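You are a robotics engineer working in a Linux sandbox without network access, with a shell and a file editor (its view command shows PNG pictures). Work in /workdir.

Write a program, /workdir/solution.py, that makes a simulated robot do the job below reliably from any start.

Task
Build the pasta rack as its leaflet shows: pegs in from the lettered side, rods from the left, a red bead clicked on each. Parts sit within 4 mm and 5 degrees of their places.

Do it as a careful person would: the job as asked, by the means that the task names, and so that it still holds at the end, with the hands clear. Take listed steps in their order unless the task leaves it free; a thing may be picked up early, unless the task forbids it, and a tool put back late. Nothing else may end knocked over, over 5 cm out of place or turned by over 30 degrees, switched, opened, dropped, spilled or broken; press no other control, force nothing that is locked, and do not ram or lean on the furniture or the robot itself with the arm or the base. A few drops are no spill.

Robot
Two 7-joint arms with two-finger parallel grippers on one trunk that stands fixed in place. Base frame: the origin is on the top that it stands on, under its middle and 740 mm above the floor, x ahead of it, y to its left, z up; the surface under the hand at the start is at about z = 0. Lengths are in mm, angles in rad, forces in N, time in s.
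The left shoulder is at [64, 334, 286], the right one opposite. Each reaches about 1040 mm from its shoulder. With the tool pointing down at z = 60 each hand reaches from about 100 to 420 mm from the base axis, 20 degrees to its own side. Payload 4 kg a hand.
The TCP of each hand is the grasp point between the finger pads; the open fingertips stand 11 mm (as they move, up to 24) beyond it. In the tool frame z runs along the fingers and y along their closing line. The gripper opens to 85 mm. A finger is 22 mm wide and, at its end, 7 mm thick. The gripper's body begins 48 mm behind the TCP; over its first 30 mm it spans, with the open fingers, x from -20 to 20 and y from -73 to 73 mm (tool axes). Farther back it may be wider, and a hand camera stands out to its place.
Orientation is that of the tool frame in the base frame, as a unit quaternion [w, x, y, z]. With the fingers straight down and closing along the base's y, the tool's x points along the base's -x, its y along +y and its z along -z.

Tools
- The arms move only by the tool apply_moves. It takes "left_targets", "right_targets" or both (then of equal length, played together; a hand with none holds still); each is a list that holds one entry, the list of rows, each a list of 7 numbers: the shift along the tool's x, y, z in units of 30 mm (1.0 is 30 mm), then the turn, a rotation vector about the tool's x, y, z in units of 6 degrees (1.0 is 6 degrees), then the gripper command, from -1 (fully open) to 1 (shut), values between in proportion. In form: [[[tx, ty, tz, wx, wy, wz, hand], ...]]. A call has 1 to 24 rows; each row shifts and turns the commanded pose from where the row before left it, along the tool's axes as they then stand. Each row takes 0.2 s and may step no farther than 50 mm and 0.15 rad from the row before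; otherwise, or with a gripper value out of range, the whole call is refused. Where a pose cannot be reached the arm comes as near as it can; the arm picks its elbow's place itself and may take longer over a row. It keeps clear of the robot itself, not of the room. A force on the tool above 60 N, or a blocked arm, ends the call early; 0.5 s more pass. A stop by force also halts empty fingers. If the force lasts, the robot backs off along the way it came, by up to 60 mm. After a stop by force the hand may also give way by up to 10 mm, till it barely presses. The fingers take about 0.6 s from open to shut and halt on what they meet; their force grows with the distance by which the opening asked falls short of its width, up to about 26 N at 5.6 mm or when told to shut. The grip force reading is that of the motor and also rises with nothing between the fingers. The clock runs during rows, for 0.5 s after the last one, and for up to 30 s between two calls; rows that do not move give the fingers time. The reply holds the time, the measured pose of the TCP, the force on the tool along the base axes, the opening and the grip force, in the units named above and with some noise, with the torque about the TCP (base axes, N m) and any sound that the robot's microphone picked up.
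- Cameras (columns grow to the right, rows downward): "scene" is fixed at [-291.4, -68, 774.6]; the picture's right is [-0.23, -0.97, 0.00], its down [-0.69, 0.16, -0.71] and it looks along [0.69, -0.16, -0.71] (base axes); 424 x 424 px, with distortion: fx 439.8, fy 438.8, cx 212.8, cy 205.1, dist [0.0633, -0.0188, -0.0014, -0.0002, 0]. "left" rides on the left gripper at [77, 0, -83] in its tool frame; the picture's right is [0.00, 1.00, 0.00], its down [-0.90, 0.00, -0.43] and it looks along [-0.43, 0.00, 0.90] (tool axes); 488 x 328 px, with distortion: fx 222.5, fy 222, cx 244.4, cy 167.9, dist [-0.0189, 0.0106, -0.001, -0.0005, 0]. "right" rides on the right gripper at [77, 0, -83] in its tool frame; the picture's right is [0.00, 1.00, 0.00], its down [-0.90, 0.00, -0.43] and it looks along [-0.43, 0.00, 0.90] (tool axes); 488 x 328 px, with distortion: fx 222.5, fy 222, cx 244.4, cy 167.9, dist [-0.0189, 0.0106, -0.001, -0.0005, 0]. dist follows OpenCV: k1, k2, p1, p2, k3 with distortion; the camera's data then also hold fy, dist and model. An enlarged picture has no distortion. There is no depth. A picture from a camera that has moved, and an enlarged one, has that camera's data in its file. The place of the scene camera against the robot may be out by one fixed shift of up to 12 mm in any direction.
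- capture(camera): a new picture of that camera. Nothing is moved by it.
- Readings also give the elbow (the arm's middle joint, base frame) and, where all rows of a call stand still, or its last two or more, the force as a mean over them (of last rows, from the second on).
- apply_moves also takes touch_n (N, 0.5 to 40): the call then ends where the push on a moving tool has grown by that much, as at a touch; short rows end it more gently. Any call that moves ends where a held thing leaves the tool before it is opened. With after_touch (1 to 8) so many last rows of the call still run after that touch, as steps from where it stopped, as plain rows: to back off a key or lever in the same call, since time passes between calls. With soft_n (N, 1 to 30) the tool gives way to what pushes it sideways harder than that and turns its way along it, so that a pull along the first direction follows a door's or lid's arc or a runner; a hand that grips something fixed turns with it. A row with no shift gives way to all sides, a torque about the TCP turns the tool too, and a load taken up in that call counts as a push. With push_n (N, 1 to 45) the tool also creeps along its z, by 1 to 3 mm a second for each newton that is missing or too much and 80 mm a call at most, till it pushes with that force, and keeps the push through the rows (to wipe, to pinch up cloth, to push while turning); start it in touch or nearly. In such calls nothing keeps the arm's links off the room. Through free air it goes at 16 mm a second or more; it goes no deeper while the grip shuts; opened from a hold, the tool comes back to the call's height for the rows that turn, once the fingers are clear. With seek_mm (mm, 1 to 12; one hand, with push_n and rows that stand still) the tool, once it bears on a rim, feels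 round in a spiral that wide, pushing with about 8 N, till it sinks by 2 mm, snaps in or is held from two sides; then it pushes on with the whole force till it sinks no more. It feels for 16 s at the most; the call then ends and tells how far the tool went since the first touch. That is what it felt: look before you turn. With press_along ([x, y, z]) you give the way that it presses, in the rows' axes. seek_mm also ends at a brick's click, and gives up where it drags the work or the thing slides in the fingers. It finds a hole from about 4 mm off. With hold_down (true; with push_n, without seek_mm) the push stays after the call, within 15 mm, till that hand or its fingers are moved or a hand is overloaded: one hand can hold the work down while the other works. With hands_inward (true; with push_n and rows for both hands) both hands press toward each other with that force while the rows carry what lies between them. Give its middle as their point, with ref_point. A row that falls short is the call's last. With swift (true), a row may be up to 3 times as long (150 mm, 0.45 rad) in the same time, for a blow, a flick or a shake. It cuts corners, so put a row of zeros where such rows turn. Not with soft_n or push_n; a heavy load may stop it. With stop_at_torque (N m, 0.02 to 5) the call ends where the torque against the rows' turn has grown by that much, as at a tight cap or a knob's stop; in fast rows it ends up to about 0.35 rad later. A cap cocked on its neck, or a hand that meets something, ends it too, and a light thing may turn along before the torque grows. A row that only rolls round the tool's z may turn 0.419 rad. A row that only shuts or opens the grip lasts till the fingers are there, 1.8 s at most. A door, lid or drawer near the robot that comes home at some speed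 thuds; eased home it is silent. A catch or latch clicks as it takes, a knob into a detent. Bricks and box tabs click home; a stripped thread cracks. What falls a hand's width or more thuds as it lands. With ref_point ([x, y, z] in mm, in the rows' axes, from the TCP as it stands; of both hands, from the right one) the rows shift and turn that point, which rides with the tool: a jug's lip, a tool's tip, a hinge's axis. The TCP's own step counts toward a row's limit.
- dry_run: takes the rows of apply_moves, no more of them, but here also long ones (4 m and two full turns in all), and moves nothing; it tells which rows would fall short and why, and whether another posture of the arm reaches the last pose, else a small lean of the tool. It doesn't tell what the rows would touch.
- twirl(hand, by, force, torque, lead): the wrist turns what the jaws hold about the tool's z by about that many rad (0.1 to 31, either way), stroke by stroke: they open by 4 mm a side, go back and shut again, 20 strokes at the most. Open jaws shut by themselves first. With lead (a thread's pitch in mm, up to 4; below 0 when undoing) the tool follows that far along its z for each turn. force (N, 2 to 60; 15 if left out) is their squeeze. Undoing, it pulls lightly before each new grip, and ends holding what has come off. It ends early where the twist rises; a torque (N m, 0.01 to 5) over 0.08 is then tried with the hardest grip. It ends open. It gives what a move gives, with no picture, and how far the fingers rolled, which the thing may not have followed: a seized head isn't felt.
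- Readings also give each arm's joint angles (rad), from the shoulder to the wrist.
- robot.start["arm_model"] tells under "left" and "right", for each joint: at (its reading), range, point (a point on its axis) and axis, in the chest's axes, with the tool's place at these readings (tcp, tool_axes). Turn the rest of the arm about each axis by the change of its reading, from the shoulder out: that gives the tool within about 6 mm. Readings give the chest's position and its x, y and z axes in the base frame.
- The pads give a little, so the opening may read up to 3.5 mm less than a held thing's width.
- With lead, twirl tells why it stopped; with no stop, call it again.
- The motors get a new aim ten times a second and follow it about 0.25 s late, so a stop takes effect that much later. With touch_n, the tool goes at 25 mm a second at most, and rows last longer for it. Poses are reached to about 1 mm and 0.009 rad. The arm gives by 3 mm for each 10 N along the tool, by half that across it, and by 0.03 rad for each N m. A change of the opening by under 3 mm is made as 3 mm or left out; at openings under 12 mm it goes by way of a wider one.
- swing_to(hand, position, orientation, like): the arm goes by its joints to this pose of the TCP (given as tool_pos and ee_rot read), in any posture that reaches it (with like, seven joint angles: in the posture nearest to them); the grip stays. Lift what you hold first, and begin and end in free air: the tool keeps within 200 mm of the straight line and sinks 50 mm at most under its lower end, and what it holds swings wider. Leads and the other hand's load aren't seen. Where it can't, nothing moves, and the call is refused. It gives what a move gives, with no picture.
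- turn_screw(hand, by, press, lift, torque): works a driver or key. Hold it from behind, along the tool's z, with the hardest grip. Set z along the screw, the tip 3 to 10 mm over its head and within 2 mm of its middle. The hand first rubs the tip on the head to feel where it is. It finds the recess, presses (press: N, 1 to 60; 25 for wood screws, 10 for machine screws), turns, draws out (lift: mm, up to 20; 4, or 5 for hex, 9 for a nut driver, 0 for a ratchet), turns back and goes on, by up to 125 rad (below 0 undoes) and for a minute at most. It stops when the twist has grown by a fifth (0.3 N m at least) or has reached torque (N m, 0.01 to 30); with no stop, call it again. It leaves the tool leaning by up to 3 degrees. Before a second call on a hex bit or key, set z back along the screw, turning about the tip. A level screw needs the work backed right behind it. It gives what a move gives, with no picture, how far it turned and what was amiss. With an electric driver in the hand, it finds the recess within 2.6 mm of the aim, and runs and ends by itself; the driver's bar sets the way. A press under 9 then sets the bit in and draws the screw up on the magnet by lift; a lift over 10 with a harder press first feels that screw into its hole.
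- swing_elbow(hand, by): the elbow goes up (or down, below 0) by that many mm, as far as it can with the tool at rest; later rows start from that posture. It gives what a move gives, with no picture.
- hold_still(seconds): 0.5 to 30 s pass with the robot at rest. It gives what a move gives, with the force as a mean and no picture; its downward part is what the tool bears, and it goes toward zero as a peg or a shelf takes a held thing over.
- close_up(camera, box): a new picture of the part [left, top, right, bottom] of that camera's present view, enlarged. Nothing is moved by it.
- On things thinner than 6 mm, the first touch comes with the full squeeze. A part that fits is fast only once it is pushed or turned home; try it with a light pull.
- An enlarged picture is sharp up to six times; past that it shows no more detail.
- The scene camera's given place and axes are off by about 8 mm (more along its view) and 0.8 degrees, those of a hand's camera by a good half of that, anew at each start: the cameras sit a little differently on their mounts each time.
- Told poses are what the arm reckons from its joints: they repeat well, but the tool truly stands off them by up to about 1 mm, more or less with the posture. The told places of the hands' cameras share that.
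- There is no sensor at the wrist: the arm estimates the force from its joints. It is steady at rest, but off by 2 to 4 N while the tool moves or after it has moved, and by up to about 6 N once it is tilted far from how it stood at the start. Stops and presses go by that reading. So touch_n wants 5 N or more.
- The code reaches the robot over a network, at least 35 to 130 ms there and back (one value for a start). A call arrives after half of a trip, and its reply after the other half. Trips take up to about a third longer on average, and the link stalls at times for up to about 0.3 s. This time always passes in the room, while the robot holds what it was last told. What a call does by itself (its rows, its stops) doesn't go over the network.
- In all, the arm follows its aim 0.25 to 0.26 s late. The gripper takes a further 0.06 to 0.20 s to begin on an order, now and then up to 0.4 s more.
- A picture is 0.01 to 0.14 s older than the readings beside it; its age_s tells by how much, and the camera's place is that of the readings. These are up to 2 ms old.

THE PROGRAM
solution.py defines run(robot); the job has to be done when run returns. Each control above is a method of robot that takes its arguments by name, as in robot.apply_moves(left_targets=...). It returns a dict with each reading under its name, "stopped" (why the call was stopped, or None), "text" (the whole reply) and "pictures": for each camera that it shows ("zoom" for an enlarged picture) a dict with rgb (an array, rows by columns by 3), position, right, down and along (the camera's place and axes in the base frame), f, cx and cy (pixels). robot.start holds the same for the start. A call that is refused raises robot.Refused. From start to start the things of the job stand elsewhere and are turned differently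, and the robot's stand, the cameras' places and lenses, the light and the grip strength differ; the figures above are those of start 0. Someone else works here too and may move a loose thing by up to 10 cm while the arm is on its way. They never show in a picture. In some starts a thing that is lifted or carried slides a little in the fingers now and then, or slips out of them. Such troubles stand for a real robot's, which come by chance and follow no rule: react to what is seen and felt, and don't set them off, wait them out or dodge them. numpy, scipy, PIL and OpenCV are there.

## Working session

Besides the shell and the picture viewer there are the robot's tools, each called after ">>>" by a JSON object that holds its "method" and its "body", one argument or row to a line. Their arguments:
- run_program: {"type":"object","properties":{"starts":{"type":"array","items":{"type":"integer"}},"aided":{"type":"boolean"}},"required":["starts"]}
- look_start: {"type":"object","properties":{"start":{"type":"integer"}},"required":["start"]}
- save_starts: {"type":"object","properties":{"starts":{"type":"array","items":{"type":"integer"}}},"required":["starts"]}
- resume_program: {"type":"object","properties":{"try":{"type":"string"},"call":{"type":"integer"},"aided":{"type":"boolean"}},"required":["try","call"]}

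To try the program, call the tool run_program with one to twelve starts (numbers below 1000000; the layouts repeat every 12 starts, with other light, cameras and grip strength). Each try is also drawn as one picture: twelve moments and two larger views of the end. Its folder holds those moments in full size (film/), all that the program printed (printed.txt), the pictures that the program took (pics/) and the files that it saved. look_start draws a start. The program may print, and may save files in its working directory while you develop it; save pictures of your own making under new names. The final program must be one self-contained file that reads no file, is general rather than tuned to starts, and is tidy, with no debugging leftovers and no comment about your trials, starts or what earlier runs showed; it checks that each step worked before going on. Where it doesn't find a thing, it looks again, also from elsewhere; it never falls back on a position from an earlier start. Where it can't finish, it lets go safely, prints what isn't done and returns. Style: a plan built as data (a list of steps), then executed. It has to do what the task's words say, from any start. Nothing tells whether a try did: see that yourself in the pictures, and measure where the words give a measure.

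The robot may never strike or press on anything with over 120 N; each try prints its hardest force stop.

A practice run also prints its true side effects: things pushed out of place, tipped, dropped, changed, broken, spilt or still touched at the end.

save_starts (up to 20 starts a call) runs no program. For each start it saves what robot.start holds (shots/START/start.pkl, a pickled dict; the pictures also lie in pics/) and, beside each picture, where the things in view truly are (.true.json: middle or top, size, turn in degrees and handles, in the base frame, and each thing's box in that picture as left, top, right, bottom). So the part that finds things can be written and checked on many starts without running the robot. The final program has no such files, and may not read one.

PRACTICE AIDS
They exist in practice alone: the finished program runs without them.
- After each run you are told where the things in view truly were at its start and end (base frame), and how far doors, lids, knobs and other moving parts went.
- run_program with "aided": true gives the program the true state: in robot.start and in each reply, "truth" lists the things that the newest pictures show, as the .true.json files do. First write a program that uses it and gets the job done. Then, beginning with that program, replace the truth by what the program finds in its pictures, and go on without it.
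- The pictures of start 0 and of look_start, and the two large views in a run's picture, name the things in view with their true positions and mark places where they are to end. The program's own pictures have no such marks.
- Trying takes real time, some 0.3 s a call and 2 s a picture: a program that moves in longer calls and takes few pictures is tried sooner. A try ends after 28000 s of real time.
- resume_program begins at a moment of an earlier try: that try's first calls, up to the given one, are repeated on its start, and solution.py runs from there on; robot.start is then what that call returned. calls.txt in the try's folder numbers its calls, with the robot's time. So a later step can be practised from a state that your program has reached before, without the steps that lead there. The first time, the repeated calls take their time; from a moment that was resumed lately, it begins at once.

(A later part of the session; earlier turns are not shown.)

View /tmp/m1.png

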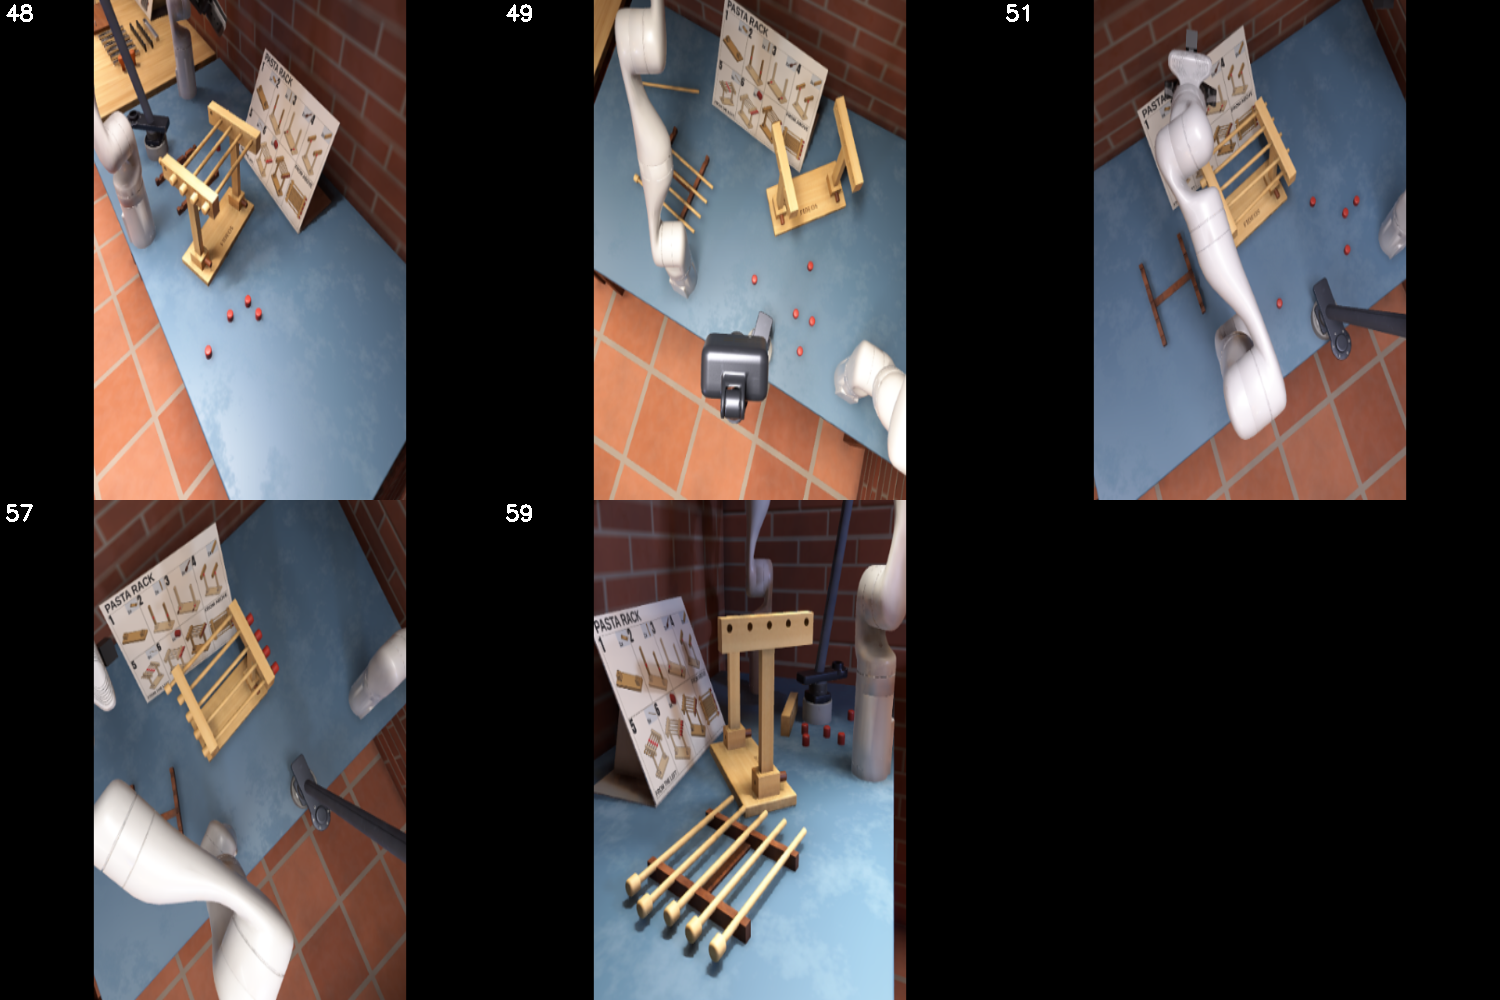

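```bash
cd /workdir; ls; wc -l src/*.py; ls runs | tail -20; cat dev/b.sh dev/build.sh dev/lg.sh dev/tr.sh
```

```text
__pycache__
dev
pics
runs
shots
solution.py
src
start0
    95 src/a_geometry.py
   126 src/b_shapes.py
    89 src/b_shapes2.py
   248 src/c_fit.py
   301 src/d_arms.py
   294 src/e_rig.py
   410 src/f_plan.py
   198 src/g_chart.py
   190 src/h_work.py
   241 src/i_survey.py
   344 src/j_fit.py
   244 src/k_build.py
  2780 total
039_start42
040_start42
041_start1
041_start10
041_start3
041_start5
041_start6
041_start8
042_start48
042_start49
042_start50
042_start51
042_start52
042_start53
042_start54
042_start55
042_start56
042_start57
042_start58
042_start59
#!/bin/bash
# b.sh [run-folder call]: the development build, resumed from a checkpoint if one is given
cd /workdir; dev/build.sh dev/proto.py dev/notes.py dev/y2.py
if [ -n "$1" ]; then echo "RESUME=('/workdir/runs/$1',$2)" >> solution.py; fi
#!/bin/bash
# build.sh [extra files]: joins the sources into solution.py
cd /workdir; cat src/*.py "$@" > solution.py; python3 -m py_compile solution.py
#!/bin/bash
# lg.sh run [from-call] [to-call]
awk -v a=${2:-0} -v b=${3:-99999} '{ if (match($0,/^#[0-9]+/)) n=substr($0,2,RLENGTH-1)+0; if (n>=a && n<=b) print }' /workdir/runs/$1/log.txt | grep -v " site \|^  [+-]\|^    \|calibrated\|orient\|=====" | sed 's/array//g; s/np.float64//g; s/stopped in row \([0-9]*\) ([a-z ]*): the force on the tool changed by as much as was asked[^|]*/TOUCH\1 /; s/  */ /g; s/| None | \[\]//' | cut -c1-${W:-170}
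#!/bin/bash
# tr.sh run pattern lines-before [lines-after]
grep -m${M:-1} -B$3 -A${4:-0} "$2" /workdir/runs/$1/log.txt | grep -v "=====\|ground (0" | sed 's/array//g; s/np.float64//g; s/, dtype=float64//g; s/stopped in row \([0-9]*\) ([a-z ]*): the force on the tool changed by as much as was asked[^|]*/TOUCH\1 /; s/  */ /g; s/| None | \[\]//; s/| None | ..head pan.*//; s/..head pan.*//' | cut -c1-${W:-130}
```

```bash
cd /workdir; cat src/f_plan.py
```

```text
# ------------------------------------------------------------------ the plan

Step = namedtuple("Step", "name kind action seat way depth mates", defaults=(None, None, None, ()))
ROD_FIRST, ROD_LEAD = 122.0, 62.0


def leaflet_steps():
    """The steps in the leaflet's order.

    Each gives a part's seat in the foot's frame, its way in (in its own frame), how far that goes,
    and the parts that it goes onto. A rod is threaded halfway, and fed home with a new grip.
    """
    sides, bars = (("left", -SOCKET_X), ("right", SOCKET_X)), ("left cross bar", "right cross bar")
    bar_z = SOCKET_FLOOR + POST_LENGTH - BAR_SINK
    rod_z, face = bar_z + BAR_HOLE_Z, SOCKET_X + BAR_SIDE
    steps = [Step(side + " post", "post", "sink", shift(x, 0, SOCKET_FLOOR), -Z, SOCKET_TOP - SOCKET_FLOOR, ("foot",)) for side, x in sides]
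    steps += [Step(side + " peg", "peg", "thread", facing((x, -SOCKET_SIDE, PEG_Z), Y, Z), Z, PEG_SHANK, ("foot",)) for side, x in sides]
    steps += [Step(side + " cross bar", "bar", "sink", shift(x, 0, bar_z), -Z, BAR_SINK, (side + " post",)) for side, x in sides]
    for n, y in enumerate(BAR_HOLES, 1):
        home = facing((-face, y, rod_z), X, Z)
        steps += [Step("rod %d" % n, "rod", "thread", home @ shift(z=ROD_FIRST - ROD_SHAFT), Z, ROD_FIRST, bars[:1]),
                  Step("rod %d" % n, "rod", "feed", home, Z, ROD_SHAFT - 2 * SOCKET_X, bars[1:])]
    steps += [Step("bead %d" % n, "bead", "click", facing((ROD_SHAFT - face - BEAD_SINK, y, rod_z), X, Z), -Z, BEAD_SINK, ("rod %d" % n,))
              for n, y in enumerate(BAR_HOLES, 1)]
    return steps


FITTINGS = leaflet_steps()
PLAN = [Step("look at the table", None, "survey"), Step("foot", "foot", "stand"), *FITTINGS, Step("last look", None, "check")]


# ------------------------------------------------------------------ grasps

Grasp = namedtuple("Grasp", "G width opening tilt cost")
Grip = namedtuple("Grip", "closing width depth points")

GRIPS = {"foot": [Grip(X, 42, 16, [(x, 0, 39) for x in (-SOCKET_X, SOCKET_X)])],
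         "post": [Grip(closing, width, 12, [(0, 0, z) for z in (100, 75, 130, 165, 45, 195)]) for closing, width in ((Y, 30), (X, 18))],
         "bar": [Grip(X, 28, 14, [(0, y, 30) for y in (0, -12, 12)]), Grip(Z, 43, 12, [(0, y, 21.5) for y in (-45, 45)])],
         "peg": [Grip(Y, 16, 6, [(0, 0, -14)])],
         "rod": [Grip(Y, 10, 9, [(0, 0, z) for z in (124, 165, 22, 240)])],
         "bead": [Grip(Y, 22, 9, [(0, 0, 12)])]}
SYMMETRY = {"foot": 1, "post": 2, "bar": 2, "peg": 18, "rod": 18, "bead": 18}
RESTING = {"foot": pose(), "post": facing((0, 0, 9), X, Z), "bar": pose(), "bead": pose(),
           "peg": facing((0, 0, 8), X, Z), "rod": facing((0, 0, 10), X, Z)}
TILTS = (0, 15, -15, 27, -27, 38, -38, 47, -47, 55, -55)
BEST_TILT = {"post": 45, "peg": 30, "bar": 15, "rod": 55, "bead": 0}
GAPE, HEAD_ROOM, ROD_DIP = 12.0, 1.5, 1.06
STANDOFF = {"post": 12.0, "peg": 8.0, "bar": 12.0, "rod": 9.0, "bead": 30.0}
LANDMARKS = {"post": [(0, 0, -30)], "bar": [(0, -105, BAR_HEIGHT), (0, 105, BAR_HEIGHT)], "bead": [(0, 0, -28)],
             "peg": [(0, 0, PEG_SHANK + 8), (0, 0, PEG_SHANK - 10), (0, -35, 8), (0, 35, 8)],
             "rod": [(0, -20, ROD_SHAFT + 8), (0, 0, ROD_SHAFT), (0, 20, ROD_SHAFT + 8)]}


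def alike(kind, T):
    """The poses in which a part is just as it is in T."""
    return [T @ turn(Z, 360 * k / SYMMETRY[kind]) for k in range(SYMMETRY[kind])]


def can_roll(kind, T):
    return SYMMETRY[kind] > 2 and abs(T[2, 2]) < 0.5


def squared(kind, T):
    """T, or for a round part that lies on its side the like pose whose x points up."""
    return facing(T[:3, 3], T[:3, 2], Z) if can_roll(kind, T) else T


def leaning(point, down, toward, tilt, camera, depth, width):
    """The tool's pose with its fingers leaning from down to toward and pinching the point.

    Their lowest corner lies depth beyond the point; camera tells on which side that is.
    """
    sine, cosine, sign = np.sin(np.radians(abs(tilt))), np.cos(np.radians(tilt)), np.sign(tilt) or 1
    z, x = cosine * down + sign * sine * toward, cosine * toward - sign * sine * down
    behind = depth * sine / cosine
    ahead = min(depth * cosine / max(sine, 1e-6), 22 / cosine - behind)
    corner = np.array(point, float) + depth * down - sign * (ahead - behind) / 2 * toward
    return facing(corner + sign * 11 * x - tip_reach(width) * z, z, camera * x)


def grasps(kind, T, roll=0):
    """The ways to take a part that rests at T, with the tool's pose in the part's squared frame, rolled about its z."""
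    T, middle, found = squared(kind, T), Thing(kind, pose()).middle, []
    up = np.round(T[2, :3])
    for closing, width, depth, points in GRIPS[kind]:
        if closing @ up != 0:
            continue
        balls, boxes = hand_balls(width + GAPE), placed_boxes(SHAPES[kind], pose())
        lowest = 2 + (width / 2 + GAPE / 2 + 5) * np.sin(np.radians(abs(roll)))
        for point, tilt, camera in itertools.product(points, TILTS, (1, -1)):
            G = leaning(point, -up, np.cross(up, closing), tilt, camera, min(depth, carry(T, point)[2] - lowest), width)
            if point[2] < 0:
                G = moved(G, -max(carry(G, balls[:, :3])[balls[:, 3] < 4, 2].max() + 3.8 + HEAD_ROOM, 0) * Z)
            if min(box_gaps(box, carry(G, balls[:, :3]), balls[:, 3]).min() for box in boxes) > 1:
                cost = np.linalg.norm((point - middle) * (1 - up ** 2)) / 100 + abs(roll) / 8
                found.append(Grasp(turn(Z, roll) @ G, width, width + GAPE, abs(tilt), cost))
    return found


def shy(kind, T, grasp):
    """A grasp that needs less room beside the part: it opens less, and takes a flat-sided part by its upper half."""
    rise = 0 if SHAPES[kind].rounds else 7
    return grasp._replace(G=moved(grasp.G, rise * np.round(T[2, :3])), opening=grasp.width + GAPE * 2 / 3, cost=grasp.cost + 1.5)


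def tippings(kind, T):
    """Grasps that lean so that a part can be set down a quarter turn on, each with a pose in which it then rests."""
    up, (middle, half), found = np.round(squared(kind, T)[2, :3]), SHAPES[kind].boxes[0], []
    for (closing, width, depth, _), side, camera in itertools.product(GRIPS[kind], (1, -1), (1, -1)):
        if closing @ up == 0:
            down = side * np.cross(up, closing)
            z, rest = unit(down - up), inv(facing((0, 0, 0), -down, closing))
            beyond = min(depth, (half[closing == 0].min() - 1.5) * np.sqrt(2) - 11)
            G = facing(middle + (beyond - tip_reach(width)) * z, z, camera * np.cross(closing, z))
            found += [(Grasp(G, width, width + GAPE, 45, 0), rest)] * np.allclose(rest, squared(kind, rest))
    return found


def tool_path(step, seat, G):
    """The tool's poses from before the entry to the seat, and back off the seated part."""
    before = seat @ pose(-step.way * (step.depth + STANDOFF[step.kind] + 20))
    return [before @ G, seat @ G, seat @ G @ shift(z=-45)]


class Planner:
    """Chooses hands, grasps and places for the rig."""

    def __init__(self, rig):
        self.rig = rig

    def in_sight(self, hand, kind, grasp):
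        """Whether the hand's camera sees what it must while it fits a part held like that."""
        load = (Thing(kind, pose()), inv(grasp.G)) if kind == "post" else None
        shows = self.rig.would_see(hand, carry(inv(grasp.G), LANDMARKS[kind]), grasp.width, load)
        return shows.any() if kind == "bar" else shows.all()

    def fittings(self, step, target, rest, things):
        """Likely ways to fit a part that rests like that: (cost, hand, grasp, seat), best first."""
        found, seats = [], alike(step.kind, target)
        for hand in HANDS:
            if step.kind == "bead" and not self.pressing(other(hand), target @ shift(z=BEAD_SINK - ROD_SHAFT - ROD_HEAD), things):
                continue
            spaces = {}
            for grasp in grasps(step.kind, rest):
                if not self.in_sight(hand, step.kind, grasp):
                    continue
                paths = np.array([tool_path(step, seat, grasp.G) for seat in seats])
                stretch = self.rig.arms[hand].stretch(paths).max(1)
                good = np.nonzero((stretch < 1) & (paths[:, 0, 2, 2] < 0.3))[0]
                if len(good):
                    if grasp.width not in spaces:
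                        spaces[grasp.width] = self.rig.space(hand, grasp.width + GAPE / 2, things=things)
                    room = spaces[grasp.width].tool_clearance(paths[good].reshape(-1, 4, 4)).reshape(-1, 3).min(1)
                    cost = stretch[good] + np.maximum(8 - room, 0) / 8 + abs(grasp.tilt - BEST_TILT[step.kind]) / 25
                    cost += grasp.cost / 2 + (1 + paths[good, 0, 2, 2]) / 2
                    found += [(c, hand, grasp, seats[k]) for c, k, r in zip(cost, good, room) if r > 0.5]
        return sorted(found, key=lambda entry: entry[0])

    def fit_way(self, step, hand, grasp, seat, things, rack, partner=NO_BALLS):
        load = (Thing(step.kind, seat), inv(grasp.G))
        path = tool_path(step, seat, grasp.G)
        way = self.rig.way(hand, path[:2], self.rig.space(hand, grasp.width, load, things, rack, partner))
        bare = self.rig.space(hand, grasp.width + GAPE / 2, things=things, partner=partner)
        return way and self.rig.way(hand, path[1:], bare, way.trail[-1:]) and way

    def pick_way(self, hand, thing, T, grasp, things):
        """The way down to a thing that lies at T and up again with it."""
        at = T @ grasp.G
        space = self.rig.space(hand, grasp.opening, things=[t for t in things if t is not thing], partner=self.rig.fixed(hand))
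        if self.rig.arms[hand].stretch(at) < 1 and space.tool_clearance([at])[0] > 0:
            for back in (-at[:3, 2] * 55 + 25 * Z, 70 * Z):
                way = self.rig.way(hand, [moved(at, back), at, moved(at, 70 * Z)], space)
                if way:
                    return way
        return None

    def lies(self, thing):
        square = squared(thing.kind, thing.T)
        return [T for T in alike(thing.kind, square) if T[2, :3] @ square[2, :3] > 0.999]

    def direct(self, step, target, thing, things, rack, tries=4):
        """The best way to take the thing from where it lies straight to its seat: (cost, pick, its pose, grasp), or None."""
        things, found, picks = [t for t in things if t is not thing], [], {}
        options = [(cost + self.rig.arms[hand].stretch(T @ grasp.G), hand, grasp, seat, k, T)
                   for cost, hand, grasp, seat in self.fittings(step, target, thing.T, things)
                   for k, T in enumerate(self.lies(thing))]
        failed = set()
        for cost, hand, grasp, seat, k, T in sorted(options, key=lambda option: option[0]):
            if (hand, id(grasp), id(seat)) in failed:
                continue
            if (hand, id(grasp), k) not in picks:
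                picks[hand, id(grasp), k] = self.pick_way(hand, thing, T, grasp, things)
            pick = picks[hand, id(grasp), k]
            way = pick and self.fit_way(step, hand, grasp, seat, things, rack, self.rig.fixed(hand))
            if way:
                spun = inv(target) @ seat
                found.append((cost + (pick.cost + way.cost) / 2, pick, T @ inv(spun), grasp._replace(G=spun @ grasp.G)))
            elif pick:
                failed.add((hand, id(grasp), id(seat)))
            if len(found) == tries:
                break
        return min(found, key=lambda entry: entry[0], default=None)

    def feeding(self, rod, target, things):
        """The way to grip a half threaded rod near its tip and feed it home, with the grasp; or None."""
        rig, ways = self.rig, []
        things = [t for t in things if t is not rod]
        for hand, tilt, roll in itertools.product(HANDS, (42, 35, 27), (0, 12, -12)):
            grasp = Grasp(turn(Z, roll) @ leaning((0, 0, ROD_SHAFT - ROD_LEAD), -X, Z, tilt, 1, 9, 10), 10, 10 + GAPE, tilt, 0)
            at, home = rod.T @ grasp.G, target @ grasp.G
            space = rig.space(hand, grasp.opening, things=things, partner=rig.fixed(hand))
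            way = rig.way(hand, [moved(at, 55 * Z), at, home, moved(home, 55 * Z)], space)
            ways += [(way.cost + abs(roll) / 12 + (42 - tilt) / 15, way, grasp)] if way else []
        return min(ways, key=lambda entry: entry[0])[1:] if ways else None

    def pressing(self, hand, end, things, avoid=NO_BALLS):
        """The way for shut fingertips to press on a round end, along the z of its pose; or None."""
        rig = self.rig
        things = [t for t in things if t.kind != "rod" or np.linalg.norm(carry(t.T, -ROD_HEAD * Z) - end[:3, 3]) > 20]
        space = rig.space(hand, 0, things=things, partner=np.vstack([rig.fixed(hand), avoid]))
        leans = [(lean, roll) for lean in (0, 25, -25, 40, -40, 55, -55) for roll in range(0, 360, 20)]
        poses = np.array([end @ turn(Z, roll) @ shift(z=-3.8) @ turn(Y, lean) @ shift(7.5 * np.sign(lean), 0, 3.5 - tip_reach(0))
                          for lean, roll in leans])
        stretch = np.maximum(*(rig.arms[hand].stretch(pose(-way * end[:3, 2]) @ poses) for way in (0, 40)))
        costs, ways = stretch + np.abs(leans)[:, 0] / 80 + (1 + poses[:, 2, 2]) / 2, []
        for k in np.argsort(costs):
            back = moved(poses[k], -35 * end[:3, 2])
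            if stretch[k] < 1 and rig.would_see(hand, carry(inv(back) @ end, [(0, 0, 0), (0, 0, 15)]), 0).all():
                way = rig.way(hand, [back, moved(poses[k], -3 * end[:3, 2])], space)
                ways += [way._replace(poses=[back, poses[k]], cost=way.cost + 2 * costs[k])] if way else []
            if len(ways) == 4:
                break
        return min(ways, key=lambda way: way.cost, default=None)

    def picks(self, thing, things, count=6, choices=None):
        """For each hand, some of the plainest ways to pick a thing up: (cost, way, pose, grasp)."""
        found, rolls = [], (0, 12, -12) if can_roll(thing.kind, thing.T) else (0,)
        if not choices:
            choices = [grasp for roll in rolls for grasp in grasps(thing.kind, thing.T, roll)]
            choices += [shy(thing.kind, thing.T, grasp) for grasp in choices if grasp.tilt < 30 and thing.kind != "foot"]
        for hand in HANDS:
            options = [(self.rig.arms[hand].stretch(T @ grasp.G) + grasp.tilt / 40 + grasp.cost, T, grasp)
                       for grasp in choices for T in self.lies(thing)[::3]]
            ways = ((cost, self.pick_way(hand, thing, T, grasp, things), T, grasp)
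                    for cost, T, grasp in sorted(options, key=lambda option: option[0]))
            found += itertools.islice(((cost + way.cost / 2, way, T, grasp) for cost, way, T, grasp in ways if way), count)
        return sorted(found, key=lambda entry: entry[0])

    def gaps(self, thing, poses, things):
        """How far the thing, at each pose, would be from the things, the robot's stands and the table's edges."""
        balls = filling_balls((thing, pose()))
        centres, radii = balls[:, :3] @ poses[:, :3, :3].transpose(0, 2, 1) + poses[:, None, :3, 3], balls[:, 3]
        gaps = [box_gaps(box, centres, radii) for box in boxes_of(t for t in things if t is not thing)]
        gaps += [np.linalg.norm(centres[..., :2] - ball[:2], axis=-1) - ball[3] - radii - 15
                 for ball in (*TRUNK[:6], *(arm.column[0] for arm in self.rig.arms.values()))]
        gaps += [offset - centres @ normal - radii - 25 for normal, offset in self.rig.walls + self.rig.edges]
        return np.min(gaps, axis=0).min(1)

    def put_way(self, hand, thing, T, grasp, things):
        at, others = T @ grasp.G, [t for t in things if t is not thing]
        partner = self.rig.fixed(hand)
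        way = self.rig.way(hand, [moved(at, 70 * Z), at], self.rig.space(hand, grasp.opening, things=others, partner=partner))
        laden = self.rig.space(hand, grasp.width, (thing, inv(grasp.G)), others, partner=partner)
        return way if way and laden.clearance(way.trail[:1])[0] > 0 else None

    def spots(self, thing, T, keep_clear):
        """Free places on the table for a thing that rests as it does at T, and a cost for each."""
        if thing.kind == "rod":
            T = turn(unit(np.cross(Z, T[:3, 2])), ROD_DIP + np.degrees(np.arcsin(T[2, 2]))) @ T
        rest = moved(T, -np.r_[Thing(thing.kind, T).middle[:2], Thing(thing.kind, T).bottom])
        poses = np.array([on_table(x, y, yaw) @ rest for x in range(60, 760, 45) for y in range(-720, 721, 45)
                          for yaw in range(0, 360, 30)])
        gaps = self.gaps(thing, poses, self.rig.things + keep_clear)
        return poses[gaps > 25], np.maximum(70 - gaps[gaps > 25], 0) / 45

    def detour(self, thing, keep_clear, finals=None, suits=lambda T: True, picks=None, rest=None):
        """A way to set the thing down where it suits: (pick, its pose, grasp, new pose), or None.

        finals lists the (hand, grasp) by which it should be easy to take from there; rest tells how it is to lie, if not as now.
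        """
        options = []
        for cost, pick, T, grasp in picks or self.picks(thing, self.rig.things):
            poses, costs = self.spots(thing, T if rest is None else rest, keep_clear)
            stretch = self.rig.arms[pick.hand].stretch(poses @ grasp.G)
            onward = np.min([self.rig.arms[hand].stretch(poses @ final.G) for hand, final in finals], 0) if finals else 0 * stretch
            costs = cost + costs + 2 * stretch + 2 * onward + np.linalg.norm(poses[:, :3, 3] - T[:3, 3], axis=1) / 500
            costs += 0.3 * (1 - (poses[:, :3, :3] * T[:3, :3]).sum((1, 2)) / 3) + self.rig.random.random(len(poses)) * 0.3
            good = np.nonzero((stretch < 1) & (onward < 1))[0]
            options += [(costs[k], pick, T, grasp, poses[k]) for k in good[np.argsort(costs[good])[:25]]]
        for cost, pick, T, grasp, spot in sorted(options, key=lambda option: option[0])[:80]:
            if self.put_way(pick.hand, thing, spot, grasp, self.rig.things) and suits(spot):
                return pick, T, grasp, spot
        return None

    def staging(self, step, target, thing, things, rack, keep_clear, picks=None, rest=None):
        """A detour after which the thing can go straight to its seat, among the things that will be there then."""
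        others = [t for t in things if t is not thing]
        fittings = self.fittings(step, target, thing.T if rest is None else rest, others)
        finals = list({id(grasp): (hand, grasp) for _, hand, grasp, _ in fittings}.values())
        return finals and self.detour(thing, keep_clear, finals, lambda T: self.direct(step, target, Thing(thing.kind, T), others, rack, 1),
                                      picks, rest)


# ------------------------------------------------------------------ choosing where to build

def site(foot, margin=0):
    """The room on the table that the foot and the work on its pegs need."""
    shape = Shape().bulk((0, 0, 30), (300 + 2 * margin, 130 + 2 * margin, 60))
    for x in (-SOCKET_X, SOCKET_X):
        shape.bulk((x, -95, 30), (50 + 2 * margin, 70 + 2 * margin, 60))
    return Thing("site", foot, shape)


def rack_before(step, foot):
    """The rack as it should stand on a foot at that pose when a step begins."""
    earlier = itertools.takewhile(lambda s: s is not step, FITTINGS)
    return {"foot": Thing("foot", foot), **{s.name: Thing(s.kind, foot @ s.seat) for s in earlier}}


class Rehearsal:
    """Plays the job through in thought, to find a place for the foot at which all steps can be done."""

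    def __init__(self, planner, foot):
        self.planner, self.rig, self.foot = planner, planner.rig, foot
        self.fixed = [thing for thing in self.rig.things if thing.kind in ("leaflet", "rest")]
        self.parts = [thing for thing in self.rig.things if thing is not foot and thing not in self.fixed]

    def stage(self, step, T, parts):
        """The things on the table and the rack's parts when a step begins, with those of the loose parts that are still left."""
        rack = rack_before(step, T)
        later = {s.kind for s in FITTINGS if s.name not in rack}
        return self.fixed + list(rack.values()) + [part for part in parts if part.kind in later], list(rack.values())

    def uncovered(self, T):
        return [part for part in self.parts if overlap(part, site(T)) < -10]

    def feasible(self, step, T):
        """Whether the step can be done at all with the foot at T."""
        target, (things, rack) = T @ step.seat, self.stage(step, T, [])
        if step.action == "feed":
            return bool(self.planner.feeding(rack[-1], target, things))
        return any(self.planner.fit_way(step, hand, grasp, seat, things, rack)
                   for _, hand, grasp, seat in self.planner.fittings(step, target, RESTING[step.kind], things)[:60])

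    def effort(self, T):
        """A cost for doing the job with the foot at T, which counts the parts that must be moved or regripped."""
        total, spare = 0, self.uncovered(T)
        for kind in STANDOFF:
            steps = [step for step in FITTINGS if step.kind == kind and step.action != "feed"]
            for step, part in itertools.zip_longest(steps, [part for part in spare if part.kind == kind]):
                found = part and self.planner.direct(step, T @ step.seat, part, *self.stage(step, T, spare), 1)
                total += min(found[0], 7) if found else 10
        return total

    def ways_to_move(self, T, picks):
        things, rack = self.stage(FITTINGS[0], T, self.uncovered(T))
        return [(cost + put.cost / 2, pick, lie, grasp) for cost, pick, lie, grasp in picks
                for put in [self.planner.put_way(pick.hand, rack[0], T, grasp, things)] if put]

    def clearing(self, T):
        """The next part that is in the way of a rack at T, or would be shut in by it, with a detour for it; or None."""
        spare = self.uncovered(T)
        for part in self.parts:
            step = [step for step in FITTINGS if step.kind == part.kind and step.action != "feed"][-1]
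            things, rack = self.stage(step, T, spare)
            looming = self.fixed + rack + [Thing(t.kind, moved(t.T, 25 * Z)) for t in rack if t.kind == "bar"]
            if part not in spare or not self.planner.picks(part, looming, 1):
                detour = self.planner.staging(step, T @ step.seat, part, things, rack, [site(T, 50)]) or self.planner.detour(part, [site(T, 80)])
                if detour:
                    return part, detour
        return None

    def places(self):
        """Free places for the foot, first those across the robot's front that cover few parts and turn their left to the rods."""
        poses = np.array([on_table(x, y, yaw) for x in range(180, 520, 30) for y in range(-330, 331, 30) for yaw in range(0, 360, 10)
                          if abs(np.cos(np.radians(yaw))) < 0.8])
        stays = self.fixed + [part for part in self.parts if part.kind == "rod"]
        poses = poses[self.planner.gaps(site(pose()), poses, stays) > 20]
        rods = np.mean([part.middle for part in self.parts if part.kind == "rod"], 0)
        costs = 6 * poses[:, 0, 0] ** 2 + ((poses[:, :2, 3] - (340, 0)) ** 2 / (120 ** 2, 220 ** 2)).sum(1)
        costs += np.linalg.norm(poses[:, :3, 3] - 300 * poses[:, :3, 0] - rods, axis=1) / 300
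        for part in self.parts:
            points = (np.linalg.inv(poses)[:, None] @ np.insert(carry(part.T, corners(part.shape)), 3, 1, 1)[..., None])[..., :2, 0]
            costs += 0.5 * ((points.min(1) < (160, 75)) & (points.max(1) > (-160, -110))).all(1)
        while np.isfinite(costs.min()):
            T = poses[costs.argmin()]
            costs[costs.argmin()] = np.inf
            costs += 1.5 * np.exp(-((poses[:, :2, 3] - T[:2, 3]) ** 2).sum(1) / 50 ** 2 - ((poses[:, :2, 0] - T[:2, 0]) ** 2).sum(1) / 0.25 ** 2)
            yield T

    def best_place(self):
        """Where the foot should stand; the steps must stay feasible if it creeps a little from there."""
        picks, found, hardest = self.planner.picks(self.foot, self.fixed, 12), [], list(FITTINGS[::-1])
        for count, T in enumerate(itertools.chain([self.foot.T], itertools.islice(self.places(), 400))):
            if len(found) >= 5 or found and count > 80:
                break
            if count and not self.ways_to_move(T, picks):
                continue
            for creep in ((0, 0, 0), (8, 8, 1.5), (-8, -8, -1.5)):
                failed = next((k for k, step in enumerate(hardest) if not self.feasible(step, T @ on_table(*creep))), None)
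                if failed is not None:
                    hardest.insert(0, hardest.pop(failed))
                    break
            if failed is None or any(creep):
                found.append((self.effort(T) + (T[1, 3] / 130) ** 2 + 6 * (count > 0) + 20 * (failed is not None), T))
            note("site", (count, untwist(T)[[0, 1, 5]].round(), hardest[0].name if failed is not None else "", creep, found[-1][0] if found and found[-1][1] is T else None, len(self.parts) - len(self.uncovered(T))))
        return min(found, key=lambda entry: entry[0])[1] if found else None
```

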